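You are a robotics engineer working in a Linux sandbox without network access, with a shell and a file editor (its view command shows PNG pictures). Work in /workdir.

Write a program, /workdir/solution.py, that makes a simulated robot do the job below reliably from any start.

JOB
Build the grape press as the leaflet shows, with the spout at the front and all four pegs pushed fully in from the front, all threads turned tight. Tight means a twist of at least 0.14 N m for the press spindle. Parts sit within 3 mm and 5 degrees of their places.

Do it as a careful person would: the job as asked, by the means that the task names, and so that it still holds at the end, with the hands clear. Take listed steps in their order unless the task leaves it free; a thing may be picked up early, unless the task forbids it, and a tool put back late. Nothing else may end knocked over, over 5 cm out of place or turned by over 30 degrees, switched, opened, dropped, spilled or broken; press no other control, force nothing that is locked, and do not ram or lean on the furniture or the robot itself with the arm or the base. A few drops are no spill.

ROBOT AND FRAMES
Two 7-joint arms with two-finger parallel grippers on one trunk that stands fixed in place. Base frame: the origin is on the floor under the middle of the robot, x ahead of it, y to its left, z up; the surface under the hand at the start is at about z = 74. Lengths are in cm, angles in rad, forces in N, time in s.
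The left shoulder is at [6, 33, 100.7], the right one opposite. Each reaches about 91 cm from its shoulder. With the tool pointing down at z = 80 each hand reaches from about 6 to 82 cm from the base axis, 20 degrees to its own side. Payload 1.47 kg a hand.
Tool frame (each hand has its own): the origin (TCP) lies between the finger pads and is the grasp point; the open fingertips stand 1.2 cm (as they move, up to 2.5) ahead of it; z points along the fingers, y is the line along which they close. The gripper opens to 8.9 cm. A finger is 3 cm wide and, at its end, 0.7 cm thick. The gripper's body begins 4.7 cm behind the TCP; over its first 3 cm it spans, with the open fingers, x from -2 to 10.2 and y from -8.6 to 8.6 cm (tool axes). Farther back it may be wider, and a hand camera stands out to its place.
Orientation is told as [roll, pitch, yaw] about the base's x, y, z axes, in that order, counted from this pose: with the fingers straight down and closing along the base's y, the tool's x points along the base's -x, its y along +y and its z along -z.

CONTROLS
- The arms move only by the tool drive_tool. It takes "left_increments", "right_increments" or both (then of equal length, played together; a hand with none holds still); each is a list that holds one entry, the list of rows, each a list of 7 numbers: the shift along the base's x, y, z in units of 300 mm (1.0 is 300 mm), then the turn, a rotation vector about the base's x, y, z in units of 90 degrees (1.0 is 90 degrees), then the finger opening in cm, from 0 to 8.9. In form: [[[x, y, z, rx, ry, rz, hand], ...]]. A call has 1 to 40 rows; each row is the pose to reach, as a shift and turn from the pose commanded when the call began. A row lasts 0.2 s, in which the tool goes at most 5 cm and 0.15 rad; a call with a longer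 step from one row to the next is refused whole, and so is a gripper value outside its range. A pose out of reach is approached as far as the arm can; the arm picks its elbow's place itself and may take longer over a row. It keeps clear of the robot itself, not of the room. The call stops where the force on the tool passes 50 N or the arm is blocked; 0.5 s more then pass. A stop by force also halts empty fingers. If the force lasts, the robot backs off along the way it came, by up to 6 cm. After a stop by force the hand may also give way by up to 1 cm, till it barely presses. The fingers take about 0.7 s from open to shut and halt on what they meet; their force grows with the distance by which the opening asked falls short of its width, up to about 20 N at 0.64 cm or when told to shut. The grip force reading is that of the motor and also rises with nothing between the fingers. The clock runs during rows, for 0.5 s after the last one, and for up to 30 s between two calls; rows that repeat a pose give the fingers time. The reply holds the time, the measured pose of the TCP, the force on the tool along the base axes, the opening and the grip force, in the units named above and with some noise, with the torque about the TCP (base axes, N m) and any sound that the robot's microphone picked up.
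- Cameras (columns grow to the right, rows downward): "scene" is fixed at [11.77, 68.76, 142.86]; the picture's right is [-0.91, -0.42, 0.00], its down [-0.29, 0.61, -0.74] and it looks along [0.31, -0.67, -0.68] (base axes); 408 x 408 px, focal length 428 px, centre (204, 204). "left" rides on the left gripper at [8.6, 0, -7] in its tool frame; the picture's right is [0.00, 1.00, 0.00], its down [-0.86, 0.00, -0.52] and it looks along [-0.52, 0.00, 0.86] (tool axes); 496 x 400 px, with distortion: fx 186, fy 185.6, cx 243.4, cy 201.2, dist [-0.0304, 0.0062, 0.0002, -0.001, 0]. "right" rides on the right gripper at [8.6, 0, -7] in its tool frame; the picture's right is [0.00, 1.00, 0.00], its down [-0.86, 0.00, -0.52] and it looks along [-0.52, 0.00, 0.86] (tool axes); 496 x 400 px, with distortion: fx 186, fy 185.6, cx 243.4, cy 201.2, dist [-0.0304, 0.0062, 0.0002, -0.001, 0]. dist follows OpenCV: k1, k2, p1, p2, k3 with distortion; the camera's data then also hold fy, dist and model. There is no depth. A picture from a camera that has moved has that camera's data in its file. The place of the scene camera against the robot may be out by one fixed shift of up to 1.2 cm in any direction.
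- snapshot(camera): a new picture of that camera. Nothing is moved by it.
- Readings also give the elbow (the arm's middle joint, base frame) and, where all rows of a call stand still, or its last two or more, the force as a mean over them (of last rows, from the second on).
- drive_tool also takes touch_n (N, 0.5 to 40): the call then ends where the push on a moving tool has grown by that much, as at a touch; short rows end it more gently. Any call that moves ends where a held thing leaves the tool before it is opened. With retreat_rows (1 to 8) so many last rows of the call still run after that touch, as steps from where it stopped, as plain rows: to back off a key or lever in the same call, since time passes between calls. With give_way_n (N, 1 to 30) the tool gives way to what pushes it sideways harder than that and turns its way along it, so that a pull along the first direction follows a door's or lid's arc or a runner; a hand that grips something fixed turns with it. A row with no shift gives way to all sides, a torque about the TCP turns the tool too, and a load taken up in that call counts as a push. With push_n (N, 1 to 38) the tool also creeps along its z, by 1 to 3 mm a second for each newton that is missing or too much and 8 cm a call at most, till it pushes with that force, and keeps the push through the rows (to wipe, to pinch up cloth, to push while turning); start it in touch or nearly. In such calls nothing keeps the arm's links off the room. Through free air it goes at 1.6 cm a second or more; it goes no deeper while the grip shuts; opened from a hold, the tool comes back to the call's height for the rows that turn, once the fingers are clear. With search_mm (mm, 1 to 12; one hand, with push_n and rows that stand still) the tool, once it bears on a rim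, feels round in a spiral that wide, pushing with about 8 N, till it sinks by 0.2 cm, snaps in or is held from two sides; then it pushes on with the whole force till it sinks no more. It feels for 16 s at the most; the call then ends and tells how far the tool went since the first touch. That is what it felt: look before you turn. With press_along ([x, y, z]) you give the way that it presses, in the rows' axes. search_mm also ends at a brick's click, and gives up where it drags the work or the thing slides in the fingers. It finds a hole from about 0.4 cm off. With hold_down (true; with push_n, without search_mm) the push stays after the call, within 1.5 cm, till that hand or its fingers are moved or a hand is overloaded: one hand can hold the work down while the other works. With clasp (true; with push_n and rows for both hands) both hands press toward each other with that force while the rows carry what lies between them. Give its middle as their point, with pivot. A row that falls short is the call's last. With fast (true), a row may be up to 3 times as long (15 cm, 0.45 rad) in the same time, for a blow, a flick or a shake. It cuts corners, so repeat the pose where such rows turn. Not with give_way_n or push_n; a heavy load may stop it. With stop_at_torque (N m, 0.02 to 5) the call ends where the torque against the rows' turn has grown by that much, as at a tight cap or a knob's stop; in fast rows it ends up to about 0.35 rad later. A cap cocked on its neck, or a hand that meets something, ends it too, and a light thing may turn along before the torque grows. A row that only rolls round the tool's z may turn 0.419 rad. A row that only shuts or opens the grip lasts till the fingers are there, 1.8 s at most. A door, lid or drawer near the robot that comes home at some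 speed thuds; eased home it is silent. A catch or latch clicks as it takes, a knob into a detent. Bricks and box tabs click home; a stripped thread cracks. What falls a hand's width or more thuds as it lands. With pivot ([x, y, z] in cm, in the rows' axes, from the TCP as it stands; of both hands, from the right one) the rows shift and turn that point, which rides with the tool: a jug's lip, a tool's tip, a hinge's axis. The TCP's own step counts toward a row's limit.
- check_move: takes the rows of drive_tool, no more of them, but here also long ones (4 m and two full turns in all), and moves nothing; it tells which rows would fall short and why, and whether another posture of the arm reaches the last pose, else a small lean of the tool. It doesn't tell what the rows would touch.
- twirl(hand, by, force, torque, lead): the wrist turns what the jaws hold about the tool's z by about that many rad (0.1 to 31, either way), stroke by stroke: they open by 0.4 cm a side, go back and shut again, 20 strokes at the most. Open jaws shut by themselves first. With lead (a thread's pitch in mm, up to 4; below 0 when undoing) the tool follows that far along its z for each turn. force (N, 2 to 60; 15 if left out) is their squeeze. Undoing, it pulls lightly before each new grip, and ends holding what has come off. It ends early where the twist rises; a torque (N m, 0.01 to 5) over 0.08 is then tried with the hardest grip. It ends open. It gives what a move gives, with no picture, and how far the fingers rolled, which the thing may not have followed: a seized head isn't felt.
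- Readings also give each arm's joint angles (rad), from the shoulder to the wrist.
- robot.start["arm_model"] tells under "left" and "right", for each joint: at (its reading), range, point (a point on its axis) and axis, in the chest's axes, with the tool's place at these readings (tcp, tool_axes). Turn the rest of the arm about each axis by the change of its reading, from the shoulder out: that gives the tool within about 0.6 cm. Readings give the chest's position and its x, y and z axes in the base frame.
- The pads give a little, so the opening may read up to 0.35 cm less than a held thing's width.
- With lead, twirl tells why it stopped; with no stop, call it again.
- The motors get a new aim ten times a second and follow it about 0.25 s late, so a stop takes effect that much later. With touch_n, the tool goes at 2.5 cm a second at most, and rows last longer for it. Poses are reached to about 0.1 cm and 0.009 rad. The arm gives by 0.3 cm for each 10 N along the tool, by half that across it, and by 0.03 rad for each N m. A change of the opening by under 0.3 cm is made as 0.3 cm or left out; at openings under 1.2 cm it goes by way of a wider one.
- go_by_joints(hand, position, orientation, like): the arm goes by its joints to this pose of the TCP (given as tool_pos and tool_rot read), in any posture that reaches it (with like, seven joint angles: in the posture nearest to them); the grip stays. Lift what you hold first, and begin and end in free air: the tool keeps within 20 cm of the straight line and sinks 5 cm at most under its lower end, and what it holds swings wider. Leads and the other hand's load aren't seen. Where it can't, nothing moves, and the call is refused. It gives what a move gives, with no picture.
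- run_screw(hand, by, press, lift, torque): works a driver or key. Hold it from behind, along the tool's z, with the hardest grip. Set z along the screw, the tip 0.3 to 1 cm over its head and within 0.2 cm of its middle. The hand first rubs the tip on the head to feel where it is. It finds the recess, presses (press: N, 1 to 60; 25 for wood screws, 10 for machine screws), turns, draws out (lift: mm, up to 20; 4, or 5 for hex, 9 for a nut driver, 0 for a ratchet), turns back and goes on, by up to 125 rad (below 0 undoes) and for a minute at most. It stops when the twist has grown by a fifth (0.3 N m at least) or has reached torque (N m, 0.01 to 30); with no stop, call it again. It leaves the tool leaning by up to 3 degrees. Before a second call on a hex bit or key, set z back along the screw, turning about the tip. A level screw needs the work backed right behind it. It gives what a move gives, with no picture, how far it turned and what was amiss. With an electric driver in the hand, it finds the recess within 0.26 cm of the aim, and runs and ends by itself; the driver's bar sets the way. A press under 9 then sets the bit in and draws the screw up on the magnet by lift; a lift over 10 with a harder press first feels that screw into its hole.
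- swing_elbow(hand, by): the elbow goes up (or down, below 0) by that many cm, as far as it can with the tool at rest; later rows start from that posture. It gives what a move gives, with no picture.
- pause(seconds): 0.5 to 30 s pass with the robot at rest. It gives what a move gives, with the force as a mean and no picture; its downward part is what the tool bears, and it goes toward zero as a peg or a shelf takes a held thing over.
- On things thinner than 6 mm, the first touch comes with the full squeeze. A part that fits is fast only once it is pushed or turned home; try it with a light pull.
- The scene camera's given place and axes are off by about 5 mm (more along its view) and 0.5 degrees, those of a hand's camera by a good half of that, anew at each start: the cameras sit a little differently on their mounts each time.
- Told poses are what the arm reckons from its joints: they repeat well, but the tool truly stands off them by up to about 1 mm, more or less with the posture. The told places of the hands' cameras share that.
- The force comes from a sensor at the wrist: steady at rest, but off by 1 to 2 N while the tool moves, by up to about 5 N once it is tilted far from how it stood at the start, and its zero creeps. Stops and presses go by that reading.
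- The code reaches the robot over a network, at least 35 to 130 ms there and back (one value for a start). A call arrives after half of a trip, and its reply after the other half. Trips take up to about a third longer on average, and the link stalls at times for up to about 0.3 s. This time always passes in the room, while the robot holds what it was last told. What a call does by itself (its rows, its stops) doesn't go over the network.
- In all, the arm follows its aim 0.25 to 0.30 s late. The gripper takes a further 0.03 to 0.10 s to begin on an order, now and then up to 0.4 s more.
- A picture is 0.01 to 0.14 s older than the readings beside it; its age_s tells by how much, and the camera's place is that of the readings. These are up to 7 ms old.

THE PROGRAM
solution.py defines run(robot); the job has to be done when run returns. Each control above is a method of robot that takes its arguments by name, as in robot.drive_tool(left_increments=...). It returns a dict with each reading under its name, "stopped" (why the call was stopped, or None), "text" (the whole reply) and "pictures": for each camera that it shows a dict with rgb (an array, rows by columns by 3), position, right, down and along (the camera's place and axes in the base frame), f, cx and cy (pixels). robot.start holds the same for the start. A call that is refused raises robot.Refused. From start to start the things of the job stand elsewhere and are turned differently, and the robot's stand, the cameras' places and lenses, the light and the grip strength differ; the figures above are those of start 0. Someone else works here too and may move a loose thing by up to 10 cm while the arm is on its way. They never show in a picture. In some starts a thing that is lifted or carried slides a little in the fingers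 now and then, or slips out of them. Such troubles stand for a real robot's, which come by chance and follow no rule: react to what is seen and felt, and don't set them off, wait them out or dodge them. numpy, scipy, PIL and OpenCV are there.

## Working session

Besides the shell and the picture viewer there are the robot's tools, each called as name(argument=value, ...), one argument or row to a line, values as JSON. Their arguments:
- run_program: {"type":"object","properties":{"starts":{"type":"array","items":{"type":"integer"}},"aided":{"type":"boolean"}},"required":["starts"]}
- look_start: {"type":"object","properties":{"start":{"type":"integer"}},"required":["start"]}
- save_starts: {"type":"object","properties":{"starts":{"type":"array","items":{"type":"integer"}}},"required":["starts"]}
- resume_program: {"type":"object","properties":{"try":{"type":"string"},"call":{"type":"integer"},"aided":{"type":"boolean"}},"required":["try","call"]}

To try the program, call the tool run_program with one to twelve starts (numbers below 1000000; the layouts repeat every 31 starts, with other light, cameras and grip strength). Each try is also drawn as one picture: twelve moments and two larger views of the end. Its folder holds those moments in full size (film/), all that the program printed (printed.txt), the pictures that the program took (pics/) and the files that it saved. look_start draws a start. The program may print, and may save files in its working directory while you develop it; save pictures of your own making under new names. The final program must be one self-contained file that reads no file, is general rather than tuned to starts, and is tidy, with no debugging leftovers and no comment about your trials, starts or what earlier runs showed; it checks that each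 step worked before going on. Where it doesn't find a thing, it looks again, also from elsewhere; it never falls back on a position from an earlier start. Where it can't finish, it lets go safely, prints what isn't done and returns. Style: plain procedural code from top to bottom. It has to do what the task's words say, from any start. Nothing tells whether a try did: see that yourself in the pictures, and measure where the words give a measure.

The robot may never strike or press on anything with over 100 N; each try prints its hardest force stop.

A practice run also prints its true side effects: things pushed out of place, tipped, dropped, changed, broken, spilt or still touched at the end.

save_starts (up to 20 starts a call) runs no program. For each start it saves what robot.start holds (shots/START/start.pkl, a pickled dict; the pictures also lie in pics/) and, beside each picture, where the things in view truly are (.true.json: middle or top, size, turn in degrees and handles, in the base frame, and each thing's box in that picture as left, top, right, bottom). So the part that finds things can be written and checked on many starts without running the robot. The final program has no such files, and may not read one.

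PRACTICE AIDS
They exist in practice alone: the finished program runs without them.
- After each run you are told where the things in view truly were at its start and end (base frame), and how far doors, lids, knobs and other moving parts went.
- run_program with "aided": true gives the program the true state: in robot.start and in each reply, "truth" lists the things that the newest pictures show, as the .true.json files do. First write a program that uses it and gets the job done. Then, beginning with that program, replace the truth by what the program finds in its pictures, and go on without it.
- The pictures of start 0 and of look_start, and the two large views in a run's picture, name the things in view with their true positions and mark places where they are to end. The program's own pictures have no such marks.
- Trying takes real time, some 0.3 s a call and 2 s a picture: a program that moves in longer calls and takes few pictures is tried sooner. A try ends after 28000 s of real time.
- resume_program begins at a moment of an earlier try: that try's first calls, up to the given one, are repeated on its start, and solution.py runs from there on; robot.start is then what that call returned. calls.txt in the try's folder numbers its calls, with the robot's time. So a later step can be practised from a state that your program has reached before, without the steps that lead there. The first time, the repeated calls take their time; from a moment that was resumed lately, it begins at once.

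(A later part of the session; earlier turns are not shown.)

```bash
cd /workdir && cat dev/s2_see.py dev/s3_find.py
```

```text
# ---------------------------------------------------------------- pictures

# Colours relative to the table top, as (yellowness, redness, brightness): the mean and the spread of each shade.
SHADES = (("table", (0, 0, 0.03), (0.022, 0.014, 0.16)), ("table", (0.02, 0, -0.4), (0.03, 0.018, 0.25)),
          ("table", (0.09, 0.015, -1.0), (0.06, 0.03, 0.3)),
          ("maple", (0.19, -0.03, 0.13), (0.05, 0.016, 0.15)), ("maple", (0.22, -0.015, -0.4), (0.08, 0.022, 0.3)),
          ("oak", (0.39, 0.055, -0.27), (0.08, 0.024, 0.15)), ("oak", (0.44, 0.06, -0.8), (0.1, 0.035, 0.3)),
          ("walnut", (0.2, 0.13, -0.95), (0.11, 0.04, 0.35)), ("walnut", (0.1, 0.075, -0.6), (0.06, 0.03, 0.25)),
          ("red", (-0.01, 0.7, -1.1), (0.06, 0.2, 0.35)), ("red", (-0.03, 0.28, -0.55), (0.05, 0.1, 0.25)),
          ("paper", (-0.11, -0.022, 0.43), (0.028, 0.018, 0.12)), ("steel", (-0.09, -0.01, -0.1), (0.028, 0.02, 0.22)),
          ("clay", (0.2, 0.38, -0.58), (0.07, 0.03, 0.18)), ("clay", (0.42, 0.34, -0.8), (0.14, 0.06, 0.25)),
          ("floor", (0.38, 0.22, -0.15), (0.12, 0.06, 0.25)), ("green", (0.3, -0.65, -0.35), (0.14, 0.2, 0.35)),
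          ("dark", (-0.1, 0.02, -1.3), (0.15, 0.1, 0.5)))
COLOURS = tuple(dict.fromkeys(name for name, _, _ in SHADES))
PALETTE = {kind: {piece.colour for piece in shape} - {None} for kind, shape in SHAPES.items()}
PALETTE.update({"plate": {"maple"}, "block": {"walnut", "steel"}})


def camera(view):
    """The camera's axes (as rows) and place, with what has been learnt of how it sits on its mount."""
    mount = state.mounts[view.hand]
    return Rotation.from_rotvec(mount[3:]).as_matrix() @ view.axes, view.place + mount[:3] @ view.axes


def project(view, points):
    """Pixels of the points, and the points in the camera's frame."""
    axes, place = camera(view)
    local = (points - place) @ axes.T
    x, y = np.moveaxis(local[..., :2] / local[..., 2:].clip(0.5), -1, 0)
    k1, k2, p1, p2, k3 = view.lens
    r2 = (x * x + y * y).clip(None, 4)
    gain = 1 + r2 * (k1 + r2 * (k2 + r2 * k3))
    bent = [x * gain + 2 * p1 * x * y + p2 * (r2 + 2 * x * x), y * gain + p1 * (r2 + 2 * y * y) + 2 * p2 * x * y]
    return np.stack(bent, axis=-1) * view.focal + view.centre, local


def pixel_index(view, points):
    """For each point its pixel in the flattened picture; 0, which is never free, where it isn't in view."""
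    pixels, local = project(view, points)
    height, width = view.free.shape
    column, row = np.moveaxis(np.rint(pixels).astype(np.int32), -1, 0)
    index = (row * width + column) * ((local[..., 2] > 2) & (column >= 0) & (column < width) & (row >= 0) & (row < height))
    return index * view.free.ravel()[index]


def silhouette(view, shape, pose):
    mask = np.zeros(view.free.shape, np.uint8)
    for piece in shape:
        pixels, local = project(view, apply(pose, skin([piece], 1.5)))
        if (local[:, 2] > 2).all():
            cv2.fillConvexPoly(mask, cv2.convexHull(np.rint(pixels).astype(np.int32)), 1)
    return mask > 0


def read_view(hand, picture):
    rgb = picture["rgb"].astype(np.float32)
    red, green, blue = cv2.split(np.log(cv2.GaussianBlur(rgb, (0, 0), 0.7) + 8))
    view = SimpleNamespace(
        hand=hand, place=np.array(picture["position"], float), lens=np.array(picture["dist"], float),
        axes=Rotation.from_matrix([picture["right"], picture["down"], picture["along"]]).as_matrix(),
        focal=np.array([picture["f"], picture["fy"]]), centre=np.array([picture["cx"], picture["cy"]]),
        contrast=cv2.GaussianBlur(cv2.cvtColor(rgb / 255, cv2.COLOR_RGB2Lab) * np.float32([1, 1.5, 1.5]), (0, 0), 0.6),
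        tint=cv2.merge([green - blue, red - green - 0.55 * (green - blue), green]), free=np.zeros(green.shape, bool))
    view.free[4:-4, 4:-4] = True
    view.free[int(view.centre[1] + 0.68 * view.focal[1]):] = False
    opening = state.reply[hand + "_grip_width"]
    fingers = finger_shape(opening)
    pads = silhouette(view, [piece for piece in fingers if piece.centre[2] > fingertip(opening) - 3], tool(hand))
    links = silhouette(view, grown(fingers + [box((0, 0, fingertip(opening) - 6), (2.4, opening + 11, 2), "black")], 0.3),
                       tool(hand))
    black = red < np.median(red[pads]) + 0.6
    view.free &= ~ndimage.binary_dilation(pads | links & black, iterations=4)
    other = OTHER[hand]
    view.free &= ~silhouette(view, grown(hand_shape(state.reply[other + "_grip_width"]), 0.35), tool(other))
    return view


def snapshot(hand):
    return read_view(hand, state.robot.snapshot(camera=hand)["pictures"][hand])


def table_tint(views):
    """The commonest colour that these pictures show on the middle of the table."""
    spots = np.array([(x, y, TABLE) for x in range(32, 66) for y in range(-55, 55)])
    indices = [pixel_index(view, spots) for view in views]
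    seen = np.vstack([view.tint.reshape(-1, 3)[index[index > 0]] for view, index in zip(views, indices)])
    tint = np.median(seen, axis=0)
    for _ in range(8):
        tint = np.average(seen, axis=0, weights=np.exp(-(((seen - tint) / (0.06, 0.04, 0.3)) ** 2).sum(axis=1)))
    return tint


def colours(view):
    """For each colour, how likely each pixel of the flattened picture is to show it."""
    if not hasattr(view, "colours"):
        tint = (view.tint.reshape(-1, 3) - state.tints[view.hand]).astype(np.float32)
        odds = {name: np.zeros(len(tint), np.float32) for name in COLOURS}
        for name, mean, spread in SHADES:
            odds[name] += (1 + (((tint - np.float32(mean)) / np.float32(spread)) ** 2).sum(axis=1) / 6) ** -4.5 \
                / np.prod(spread)
        total = sum(odds.values())
        view.colours = {name: (value / total).astype(np.float16) for name, value in odds.items()}
    return view.colours


# ---------------------------------------------------------------- fitting shapes to the edges in pictures

def outline(shape, eye, step):
    """Points on a shape's edges and on its outline as seen from the eye, their directions, and each one's line."""
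    lines = []
    for piece in (piece for piece in shape if piece.edged):
        along = [np.linspace(-1, 1, max(2, int(2 * h / step))) * max(0.3, 1 - 0.25 / max(h, 0.01)) for h in piece.half]
        if piece.axis is None:
            for a, s, t in product(range(3), BOTH, BOTH):
                if piece.half[a] > 0.2:
                    lines.append((piece, np.outer(along[a], SAME[a, :3]) + s * SAME[(a + 1) % 3, :3]
                                  + t * SAME[(a + 2) % 3, :3], SAME[a, :3]))
            continue
        axis, u, v = (SAME[(piece.axis + k) % 3, :3] for k in range(3))
        radius, to_eye = piece.half @ u, eye - piece.centre
        angles = np.linspace(0, 2 * np.pi, max(12, int(6.3 * radius / step)), endpoint=False)[:, None]
        ring, tangent = np.cos(angles) * u + np.sin(angles) * v, np.cos(angles) * v - np.sin(angles) * u
        lines += [(piece, ring + s * axis, tangent) for s in (BOTH if piece.half @ axis else (1,))]
        if piece.colour and np.hypot(to_eye @ u, to_eye @ v) > radius:
            for s in BOTH:
                angle = np.arctan2(to_eye @ v, to_eye @ u) + s * np.arccos(radius / np.hypot(to_eye @ u, to_eye @ v))
                lines.append((piece, np.outer(along[piece.axis], axis) + np.cos(angle) * u + np.sin(angle) * v, axis))
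    return (np.vstack([piece.centre + piece.half * unit for piece, unit, _ in lines]),
            np.vstack([np.broadcast_to(direction, unit.shape) for _, unit, direction in lines]),
            np.concatenate([np.full(len(unit), k) for k, (_, unit, _) in enumerate(lines)]))


def hidden(thing, eye, points):
    """Which of the points the thing hides from the eye."""
    eye = (eye - thing.pose[:3, 3]) @ thing.pose[:3, :3]
    rays = (points - thing.pose[:3, 3]) @ thing.pose[:3, :3] - eye + 1e-9
    covered = np.zeros(len(points), bool)
    for piece in thing.shape:
        if piece.colour is None:
            continue
        half, start = piece.half - 0.04, eye - piece.centre
        a, b = (-half - start) / rays, (half - start) / rays
        enter, leave = np.minimum(a, b).max(axis=1), np.maximum(a, b).min(axis=1)
        if piece.axis is not None:
            across = np.arange(3) != piece.axis
            square, mixed = (rays[:, across] ** 2).sum(axis=1), rays[:, across] @ start[across]
            root = np.sqrt((mixed ** 2 - square * (start[across] @ start[across] - half[piece.axis - 1] ** 2)).clip(0))
            enter, leave = np.maximum(enter, (-mixed - root) / square), np.minimum(leave, (-mixed + root) / square)
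            ends = start[across] + np.stack([enter, leave.clip(None, 1)])[..., None] * rays[:, across]
            enter[(norm(ends, axis=2) < piece.bore + 0.04).all(axis=0)] = 1
        covered |= (enter < leave) & (enter < 1) & (leave > 0)
    return covered


def in_sight(view, thing, points):
    """Which of these points on the thing the picture shows, given all that is known to be in the way."""
    eye = camera(view)[1]
    shown = pixel_index(view, points) > 0
    shown[shown] = ~hidden(thing, eye, points[shown])
    to_thing = middle(thing) - eye
    for other in obstacles(thing):
        to_other = middle(other) - eye
        apart = norm(np.cross(to_other, to_thing)) / norm(to_thing)
        if shown.any() and apart < SIZE[other.kind] + SIZE[thing.kind]:
            shown[shown] = ~hidden(other, eye, points[shown])
    return shown


SIZE = {kind: norm(np.subtract(*bounds(shape))) / 2 for kind, shape in SHAPES.items()}


def visible_edges(view, thing):
    """The edge points, in the thing's frame, that the picture should show on their own, and their normals in it."""
    eye = apply(inv(thing.pose), camera(view)[1])[0]
    points, directions, lines = outline(thing.shape, eye, max(0.3, norm(middle(thing) - camera(view)[1]) / 60))
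    shown = in_sight(view, thing, apply(thing.pose, points))
    points, directions, lines = points[shown], directions[shown], lines[shown]
    pixels, local = project(view, apply(thing.pose, points))
    tangents = project(view, apply(thing.pose, points + 0.05 * directions))[0] - pixels
    lengths = norm(tangents, axis=1)
    normals = tangents[:, ::-1] * (-1, 1) / lengths[:, None].clip(1e-9)
    usable = lengths > 0.015 * view.focal[0] / local[:, 2]
    i, j = cKDTree(pixels).query_pairs(6, output_type="ndarray").T
    gap = np.abs(((pixels[i] - pixels[j]) * normals[i]).sum(axis=1))
    crowded = (lines[i] != lines[j]) & (np.abs((normals[i] * normals[j]).sum(axis=1)) > 0.9) & (gap > 0.02) & (gap < 2.5)
    usable[i[crowded]] = usable[j[crowded]] = False
    return points[usable], normals[usable]


def find_edges(view, pixels, normals, reach):
    """How far along each normal the picture has an edge, and how strong that is (0 to 1)."""
    steps = np.arange(-reach - 1, reach + 1.01, 0.5)
    profile = 0
    for aside in (-1.2, 0, 1.2):
        spots = (pixels + aside * normals[:, ::-1] * (1, -1))[:, None] + steps[:, None] * normals[:, None]
        profile = profile + cv2.remap(view.contrast, spots.astype(np.float32), None, cv2.INTER_LINEAR,
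                                      borderMode=cv2.BORDER_REPLICATE) / 3
    slope, steps = norm(profile[:, 2:] - profile[:, :-2], axis=2), steps[2:-2]
    before, here, after = slope[:, :-2], slope[:, 1:-1], slope[:, 2:]
    merit = np.where((here >= before) & (here > after), here.clip(None, 15) * np.exp(-(steps / reach) ** 2), 0)
    best = np.arange(len(pixels)), merit.argmax(axis=1)
    bend = (before[best] - 2 * here[best] + after[best]).clip(None, -1e-6)
    strength = np.where(merit[best] > 0, ((here[best] - 1.5) / 5).clip(0, 1), 0)
    return np.where(strength > 0, steps[best[1]] + 0.25 * (before[best] - after[best]) / bend, 0), strength


def leeway(travel, degrees, axes=np.eye(3), pivot=np.zeros(3)):
    """The stiffness of a belief that a pose is right within so many cm along and degrees about the axes.

    The pivot, given from the thing's middle, is the point that this holds for.
    """
    motion = np.kron(np.eye(2), axes.T)
    motion[:3, 3:] = axes.T @ np.cross(np.eye(3), pivot).T
    spread = np.concatenate([np.broadcast_to(travel, 3), np.radians(np.broadcast_to(degrees, 3))])
    return motion.T @ np.diag(spread ** -2.0) @ motion


ON_TABLE = leeway((2, 2, 0.005), (0.02, 0.02, 15))
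ANYHOW = leeway(1.5, 12)
SEATED = leeway(0.4, 3)
MOUNT = leeway(0.3, 0.4)


def fit(things, views, beliefs, reaches, calibrate=False):
    """Moves the things till their edges lie on those in the pictures; with calibrate, the cameras' mounts too."""
    size = 6 * len(things) + 12
    moved = np.zeros(size)
    moved[-12:] = np.concatenate([state.mounts[hand] for hand in HANDS]) * calibrate
    stiffness = np.zeros((size, size))
    for k, belief in enumerate(list(beliefs) + [MOUNT] * 2):
        stiffness[6 * k:6 * k + 6, 6 * k:6 * k + 6] = belief
    for step, reach in enumerate(reaches):
        if step % 2 == 0:
            edges = [(k, view, *visible_edges(view, thing)) for k, thing in enumerate(things) for view in views
                     if norm(middle(thing) - view.place) < 70 and np.dot(middle(thing) - view.place, view.axes[2]) > 0]
        slopes, offsets, weights = [np.zeros((0, size))], [[]], [[]]
        for k, view, points, normals in edges:
            if len(points) == 0:
                continue
            world = apply(things[k].pose, points)
            pixels, local = project(view, world)
            offset, strength = find_edges(view, pixels, normals, reach)
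            pull = np.c_[normals, -(normals * local[:, :2]).sum(axis=1) / local[:, 2]] * view.focal[0] / local[:, 2:]
            push = pull @ camera(view)[0]
            slope = np.zeros((len(points), size))
            slope[:, 6 * k:6 * k + 6] = np.c_[push, np.cross(world - middle(things[k]), push)]
            if calibrate:
                column = size - 12 + 6 * HANDS.index(view.hand)
                slope[:, column:column + 6] = np.c_[-pull, np.cross(local, pull)]
            slopes.append(slope)
            offsets.append(offset)
            weights.append(strength * min(0.5, 40 / len(points)) * 1.2 / (1 + (14 / local[:, 2]) ** 2))
        slopes, offsets, weights = np.vstack(slopes), np.concatenate(offsets), np.concatenate(weights)
        change = np.zeros(size)
        for scale in (1.0, 0.6, 0.4, 0.3, 0.25):
            weighted = slopes.T * (weights / (1 + ((offsets - slopes @ change) / (scale * reach)) ** 2))
            change = np.linalg.solve(weighted @ slopes + stiffness, weighted @ offsets - stiffness @ moved)
        moved += change
        for k, thing in enumerate(things):
            centre, spin = middle(thing), np.eye(4)
            spin[:3, :3] = Rotation.from_rotvec(change[6 * k + 3:6 * k + 6]).as_matrix()
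            thing.pose = shift(centre + change[6 * k:6 * k + 3]) @ spin @ shift(-centre) @ thing.pose
        if calibrate:
            state.mounts = dict(zip(HANDS, moved[-12:].reshape(2, 6).copy()))


def likeness(thing, views):
    """How well the pictures show the thing where it is thought to be, by its edges and its colours (0 to 1)."""
    surfaces = [skin([piece], 0.7) for piece in thing.shape if piece.colour]
    pieces = np.concatenate([np.full(len(points), k) for k, points in enumerate(surfaces)])
    surface = apply(thing.pose, np.vstack(surfaces))
    edges, matching, seen = [np.zeros(4)], np.full(len(surfaces), 2.0), np.full(len(surfaces), 4.0)
    for view in views:
        points, normals = visible_edges(view, thing)
        if len(points):
            offset, strength = find_edges(view, project(view, apply(thing.pose, points))[0], normals, 3)
            edges.append(strength * np.exp(-(offset / 1.2) ** 2))
            shown = in_sight(view, thing, surface)
            index = pixel_index(view, surface[shown])
            np.add.at(matching, pieces[shown], sum(colours(view)[name][index] for name in PALETTE[thing.kind]))
            np.add.at(seen, pieces[shown], 1)
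    return np.concatenate(edges).mean() * np.exp(0.5 * np.average(np.log(matching / seen), weights=np.sqrt(seen)))

# ---------------------------------------------------------------- finding the things on the table

INVENTORY = ("base", "beam", "post holder", "peg holder", "pan", "basket", "leaflet", "plate", "post", "post", "spindle",
             "peg", "peg", "peg", "peg", "block")
PLAUSIBLE, CONVINCING = 0.2, 0.35
LEAFLET_FOOT = [box((0.4, 0, 1.2), (1.2, 42.0, 1.4), "paper")]
GRID = tuple(((FAR_CORNER - CORNER - 10 * Z) / CELL).astype(int))


def cell_centres(cells):
    return (np.stack(np.unravel_index(cells, GRID), axis=-1) + 0.5) * CELL + CORNER


def table_top(views):
    """The outline of the table that the robot stands at."""
    spots = cell_centres(np.arange(0, np.prod(GRID), GRID[2])) - CELL / 2 * Z
    indices = [pixel_index(view, spots) for view in views]
    votes = sum(np.where(index > 0, colours(view)["table"][index] - np.float32(0.5), 0) for view, index in zip(views, indices))
    patches = ndimage.label(ndimage.binary_opening(votes.reshape(GRID[:2]) > 0.3, iterations=3))[0].ravel()
    central = (patches > 0) & (np.abs(spots[:, :2] - (55, 0)) < (20, 50)).all(axis=1)
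    return cv2.convexHull(spots[np.isin(patches, patches[central]), :2].astype(np.float32))


def over_table(spots):
    """How far these spots are inside the table's outline."""
    corners = state.table[:, 0]
    sides = np.roll(corners, -1, axis=0) - corners
    inward = sides[:, ::-1] * (-1, 1) / norm(sides, axis=1)[:, None]
    return (spots[..., :2] @ inward.T - (corners * inward).sum(axis=1)).min(axis=-1)


def carve(views):
    """The cells of space over the table through which it isn't seen, and where each picture shows them."""
    columns = np.arange(0, np.prod(GRID), GRID[2])
    cells = (columns[over_table(cell_centres(columns)) > -3, None] + np.arange(GRID[2])).ravel()
    centres, votes = cell_centres(cells), np.zeros(len(cells), np.float32)
    for view in views:
        index = pixel_index(view, centres)
        votes += np.where(index > 0, colours(view)["table"][index] - np.float32(0.3), 0)
        keep = votes < 1.5
        cells, centres, votes = cells[keep], centres[keep], votes[keep]
    indices = np.array([pixel_index(view, centres) for view in views])
    keep = (indices > 0).sum(axis=0) > 1
    return SimpleNamespace(cells=cells[keep], indices=indices[:, keep], views=views,
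                           spoken_for=[{name: np.zeros(view.free.size, bool) for name in COLOURS} for view in views])


def speak_for(space, thing):
    """Marks the thing's own colours in its outline as explained, so that they don't count for another thing."""
    for view, marks in zip(space.views, space.spoken_for):
        mask = silhouette(view, grown(thing.shape, 0.3), thing.pose).ravel()
        for name in {"leaflet": COLOURS[1:], "beam": ("oak", "walnut", "green")}.get(thing.kind, PALETTE[thing.kind]):
            marks[name] |= mask


def evidence(space, palette):
    """For each cell, from -1 to 1, how well the pictures agree that it is filled with these colours."""
    total = np.zeros(len(space.cells), np.float32)
    for view, index, marks in zip(space.views, space.indices, space.spoken_for):
        vote = np.zeros(view.free.size, np.float32)
        for name, share in colours(view).items():
            if name in palette:
                vote += share * ~marks[name]
            else:
                vote -= share * np.float32(1.0 if name in ("table", "paper", "floor") else 0.3)
        if "paper" in palette:
            vote = cv2.morphologyEx(vote.reshape(view.free.shape), cv2.MORPH_CLOSE, np.ones((41, 41))).ravel()
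        vote[0] = 0
        total += vote[index]
    volume = np.full(np.prod(GRID), -0.8, np.float32)
    volume[space.cells] = total / ((space.indices > 0).sum(axis=0) + 1)
    return volume


def stances(kind, anyhow):
    """The turns in which a thing is looked for: as it rests on the table or, with anyhow, also leaning."""
    if not anyhow:
        widest = {"basket": 0, "plate": 0, "block": 0, "leaflet": 30, "pan": 180, "spindle": 180, "peg": 180}.get(kind, 90)
        return [turn(Z, yaw) @ rest for rest in RESTS[kind] for yaw in range(-widest, widest + 1, 5)]
    rolls = (0,) if kind in ROUND else range(0, 360 if kind == "pan" else 180, 45)
    return [turn(Z, yaw) @ turn(Y, lean) @ turn(Z, roll) for lean in range(0, 91 if kind == "post" else 181, 10)
            for yaw in np.linspace(0, 360, 1 + int(35 * np.sin(np.radians(lean))), endpoint=False) for roll in rolls]


def proposals(kind, volume, anyhow, count):
    """The poses in which the thing's shape best fills the cells of its colours, with none of them round it."""
    shape = LEAFLET_FOOT if kind == "leaflet" else SHAPES[kind]
    centre = np.mean(bounds(shape), axis=0)
    rng = np.random.default_rng(0)
    core = [rng.permutation(skin([piece], 0.4)) for piece in grown(shape, -0.3)]
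    shares = np.sqrt([len(points) for points in core])
    core = rng.permutation(np.vstack([points[:int(100 * share / shares.sum())] for points, share in zip(core, shares)]))
    halo = rng.permutation(skin(grown(shape, 1.2), 0.7))[:80]
    strides = np.array([GRID[1] * GRID[2], GRID[2], 1])
    filled = np.flatnonzero(volume > 0.1)
    spots = cell_centres(filled)
    filled = filled[(over_table(spots) > 0) & (np.hypot(spots[:, 0] - 6, np.abs(spots[:, 1]) - 33) < 83)]
    filled = filled if len(filled) < 20000 or not anyhow else rng.choice(filled, 20000, replace=False)
    found, turns = [], stances(kind, anyhow)
    for stance in turns:
        inner, outer = (np.rint((points - centre) @ stance[:3, :3].T / CELL).astype(int) for points in (core, halo))
        outer = outer[(outer[:, 2] <= inner[:, 2].max()) & (outer[:, 2] >= inner[:, 2].min())]
        level = apply(stance, centre)[0, 2]
        cells = filled if anyhow else filled[filled % GRID[2] == int(level / CELL)]
        for used, keep in ((8, 300), (100, 6 + 200 // len(turns))):
            scores = volume.take(cells[:, None] + inner[:used] @ strides, mode="clip").mean(axis=1) \
                - 0.6 * volume.take(cells[:, None] + outer[:used] @ strides, mode="clip").clip(0).mean(axis=1)
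            best = np.argsort(-scores)[:keep]
            cells, scores = cells[best], scores[best]
        for score, place in zip(scores, cell_centres(cells)):
            place = place if anyhow else np.array([*place[:2], TABLE + level])
            found.append((score, shift(place - apply(stance, centre)[0]) @ stance))
    chosen = []
    for score, pose in sorted(found, key=lambda item: -item[0]):
        if score > -0.2 and len(chosen) < count and not any(near(kind, pose, other, 1.2, 15) for other in chosen):
            chosen.append(pose)
    return chosen


def offset(kind, pose, other):
    """How far, in cm and in degrees, a thing in this pose is from looking like one in the other."""
    centre = np.mean(bounds(SHAPES[kind]), axis=0)
    if kind in ROUND:
        angle = np.arccos(np.clip(pose[:3, 2] @ other[:3, 2], -1, 1))
    else:
        angle = min(norm(turn_between(pose @ alike, other)) for alike in ALIKE[kind])
    return norm(apply(pose, centre) - apply(other, centre)), np.degrees(angle)


def near(kind, pose, other, travel, degrees):
    distance, angle = offset(kind, pose, other)
    return distance < travel and angle < degrees


def at_rest(thing):
    """The nearest pose in which the thing rests on the table."""
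    centre, options = np.mean(bounds(thing.shape), axis=0), []
    for rest, alike in product(RESTS[thing.kind], ALIKE[thing.kind]):
        spin = thing.pose @ alike @ inv(rest)
        stance = turn(Z, np.degrees(np.arctan2(spin[1, 0] - spin[0, 1], spin[0, 0] + spin[1, 1]))) @ rest
        options.append(shift((*(middle(thing) - apply(stance, centre)[0])[:2], TABLE)) @ stance)
    return min(options, key=lambda pose: offset(thing.kind, thing.pose, pose)[1])


def best_views(thing, views, count=8):
    """The nearest pictures that show most of the thing."""
    points = apply(thing.pose, skin(thing.shape, 2.0))
    worth = [(pixel_index(view, points) > 0).mean() ** 2 / norm(view.place - middle(thing)) for view in views]
    return [views[k] for k in np.argsort(worth)[::-1][:count] if worth[k] > 0]


def tried_out(kind, pose, belief, views):
    """A thing fitted to the pictures from this first guess, with the merit that it has there."""
    thing = new_thing(kind, pose)
    thing.belief, thing.views = belief, best_views(thing, views)
    fit([thing], thing.views, [belief], (6, 5, 4, 3, 2.5, 2.5))
    points = apply(thing.pose, skin(thing.shape, 1.0))
    clash = -min([points[:, 2].min() - TABLE] + [distance_to(t.shape, apply(inv(t.pose), points)).min() for t in state.things])
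    thing.merit = likeness(thing, thing.views) * (0.92 if belief is ANYHOW else 1) - 0.2 * max(0, clash - 0.7)
    return thing


def search(kind, space):
    """The likeliest thing of this kind among what isn't accounted for; None if there is no likely one."""
    volume = evidence(space, PALETTE[kind])
    guesses = [(pose, ON_TABLE) for pose in proposals(kind, volume, False, 10)]
    for holder in state.things:
        if (kind, holder.kind) == ("peg", "peg holder"):
            slots = [holder.pose @ alike @ shift((-2.75, y, 2.4)) @ LYING for alike in ALIKE[holder.kind] for y in PEG_SLOTS]
            guesses += [(pose, SEATED) for pose in slots
                        if not any(t.kind == kind and near(kind, t.pose, pose, 3, 181) for t in state.things)]
    found = [tried_out(kind, *guess, space.views) for guess in guesses]
    if kind in ("post", "spindle") or kind in PARTS and max((t.merit for t in found), default=0) < CONVINCING:
        leaning = [tried_out(kind, pose, ANYHOW, space.views) for pose in proposals(kind, volume, True, 6)]
        found += leaning + [tried_out(kind, at_rest(t), ON_TABLE, space.views) for t in leaning
                            if near(kind, t.pose, at_rest(t), 0.8, 10)]
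    return max((t for t in found if t.merit > PLAUSIBLE), key=lambda t: t.merit, default=None)


def missing():
    """The kinds of the things whose places aren't known, as often as one is missing."""
    kinds = list(INVENTORY)
    for thing in state.things:
        kinds.remove(thing.kind)
    return kinds


def find_clutter(space):
    """The dishes and jugs on the table, placed by their near sides, which the pictures show best."""
    found = []
    for kind in ("dish", "jug"):
        solid = (evidence(space, PALETTE[kind]) > 0.2).reshape(GRID)[..., int(3.2 / CELL)]
        patches, count = ndimage.label(ndimage.binary_opening(solid, iterations=2))
        for patch in range(1, count + 1):
            spots = (np.argwhere(patches == patch) + 0.5) * CELL + CORNER[:2]
            if len(spots) * CELL ** 2 > 30:
                away = spots.mean(axis=0) - (45, 0)
                away /= norm(away)
                depth = (spots - spots.mean(axis=0)) @ away
                centre = spots.mean(axis=0) + away * (depth.min() + SHAPES[kind][0].half[0] - 0.5)
                found.append(new_thing(kind, shift((*centre, TABLE))))
    return found


def take_stock(views):
    """Checks the known things against these pictures of the whole table, and looks for the others."""
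    first = state.table is None
    if first:
        state.tints = {hand: table_tint([view for view in views if view.hand == hand]) for hand in HANDS}
        state.table, state.clutter = table_top(views), []
    space = carve(views)
    for thing in [t for t in state.things if not t.fitted]:
        state.things = [t for t in state.things if t is not thing]
        again = tried_out(thing.kind, thing.pose, thing.belief, views)
        if again.merit > 0.75 * min(thing.merit, 0.6):
            thing.pose, thing.views = again.pose, again.views
            state.things.append(thing)
    for thing in state.things:
        speak_for(space, thing)
    for kind in missing():
        thing = search(kind, space)
        if thing:
            state.things.append(thing)
            speak_for(space, thing)
        if first and kind in ("base", "basket", "spindle"):
            fit(state.things, views, [t.belief for t in state.things], (5, 4, 3, 3, 2.5, 2.5), calibrate=True)
    if first:
        state.clutter = find_clutter(space)
        for thing in state.things:
            thing.merit = likeness(thing, thing.views)
```

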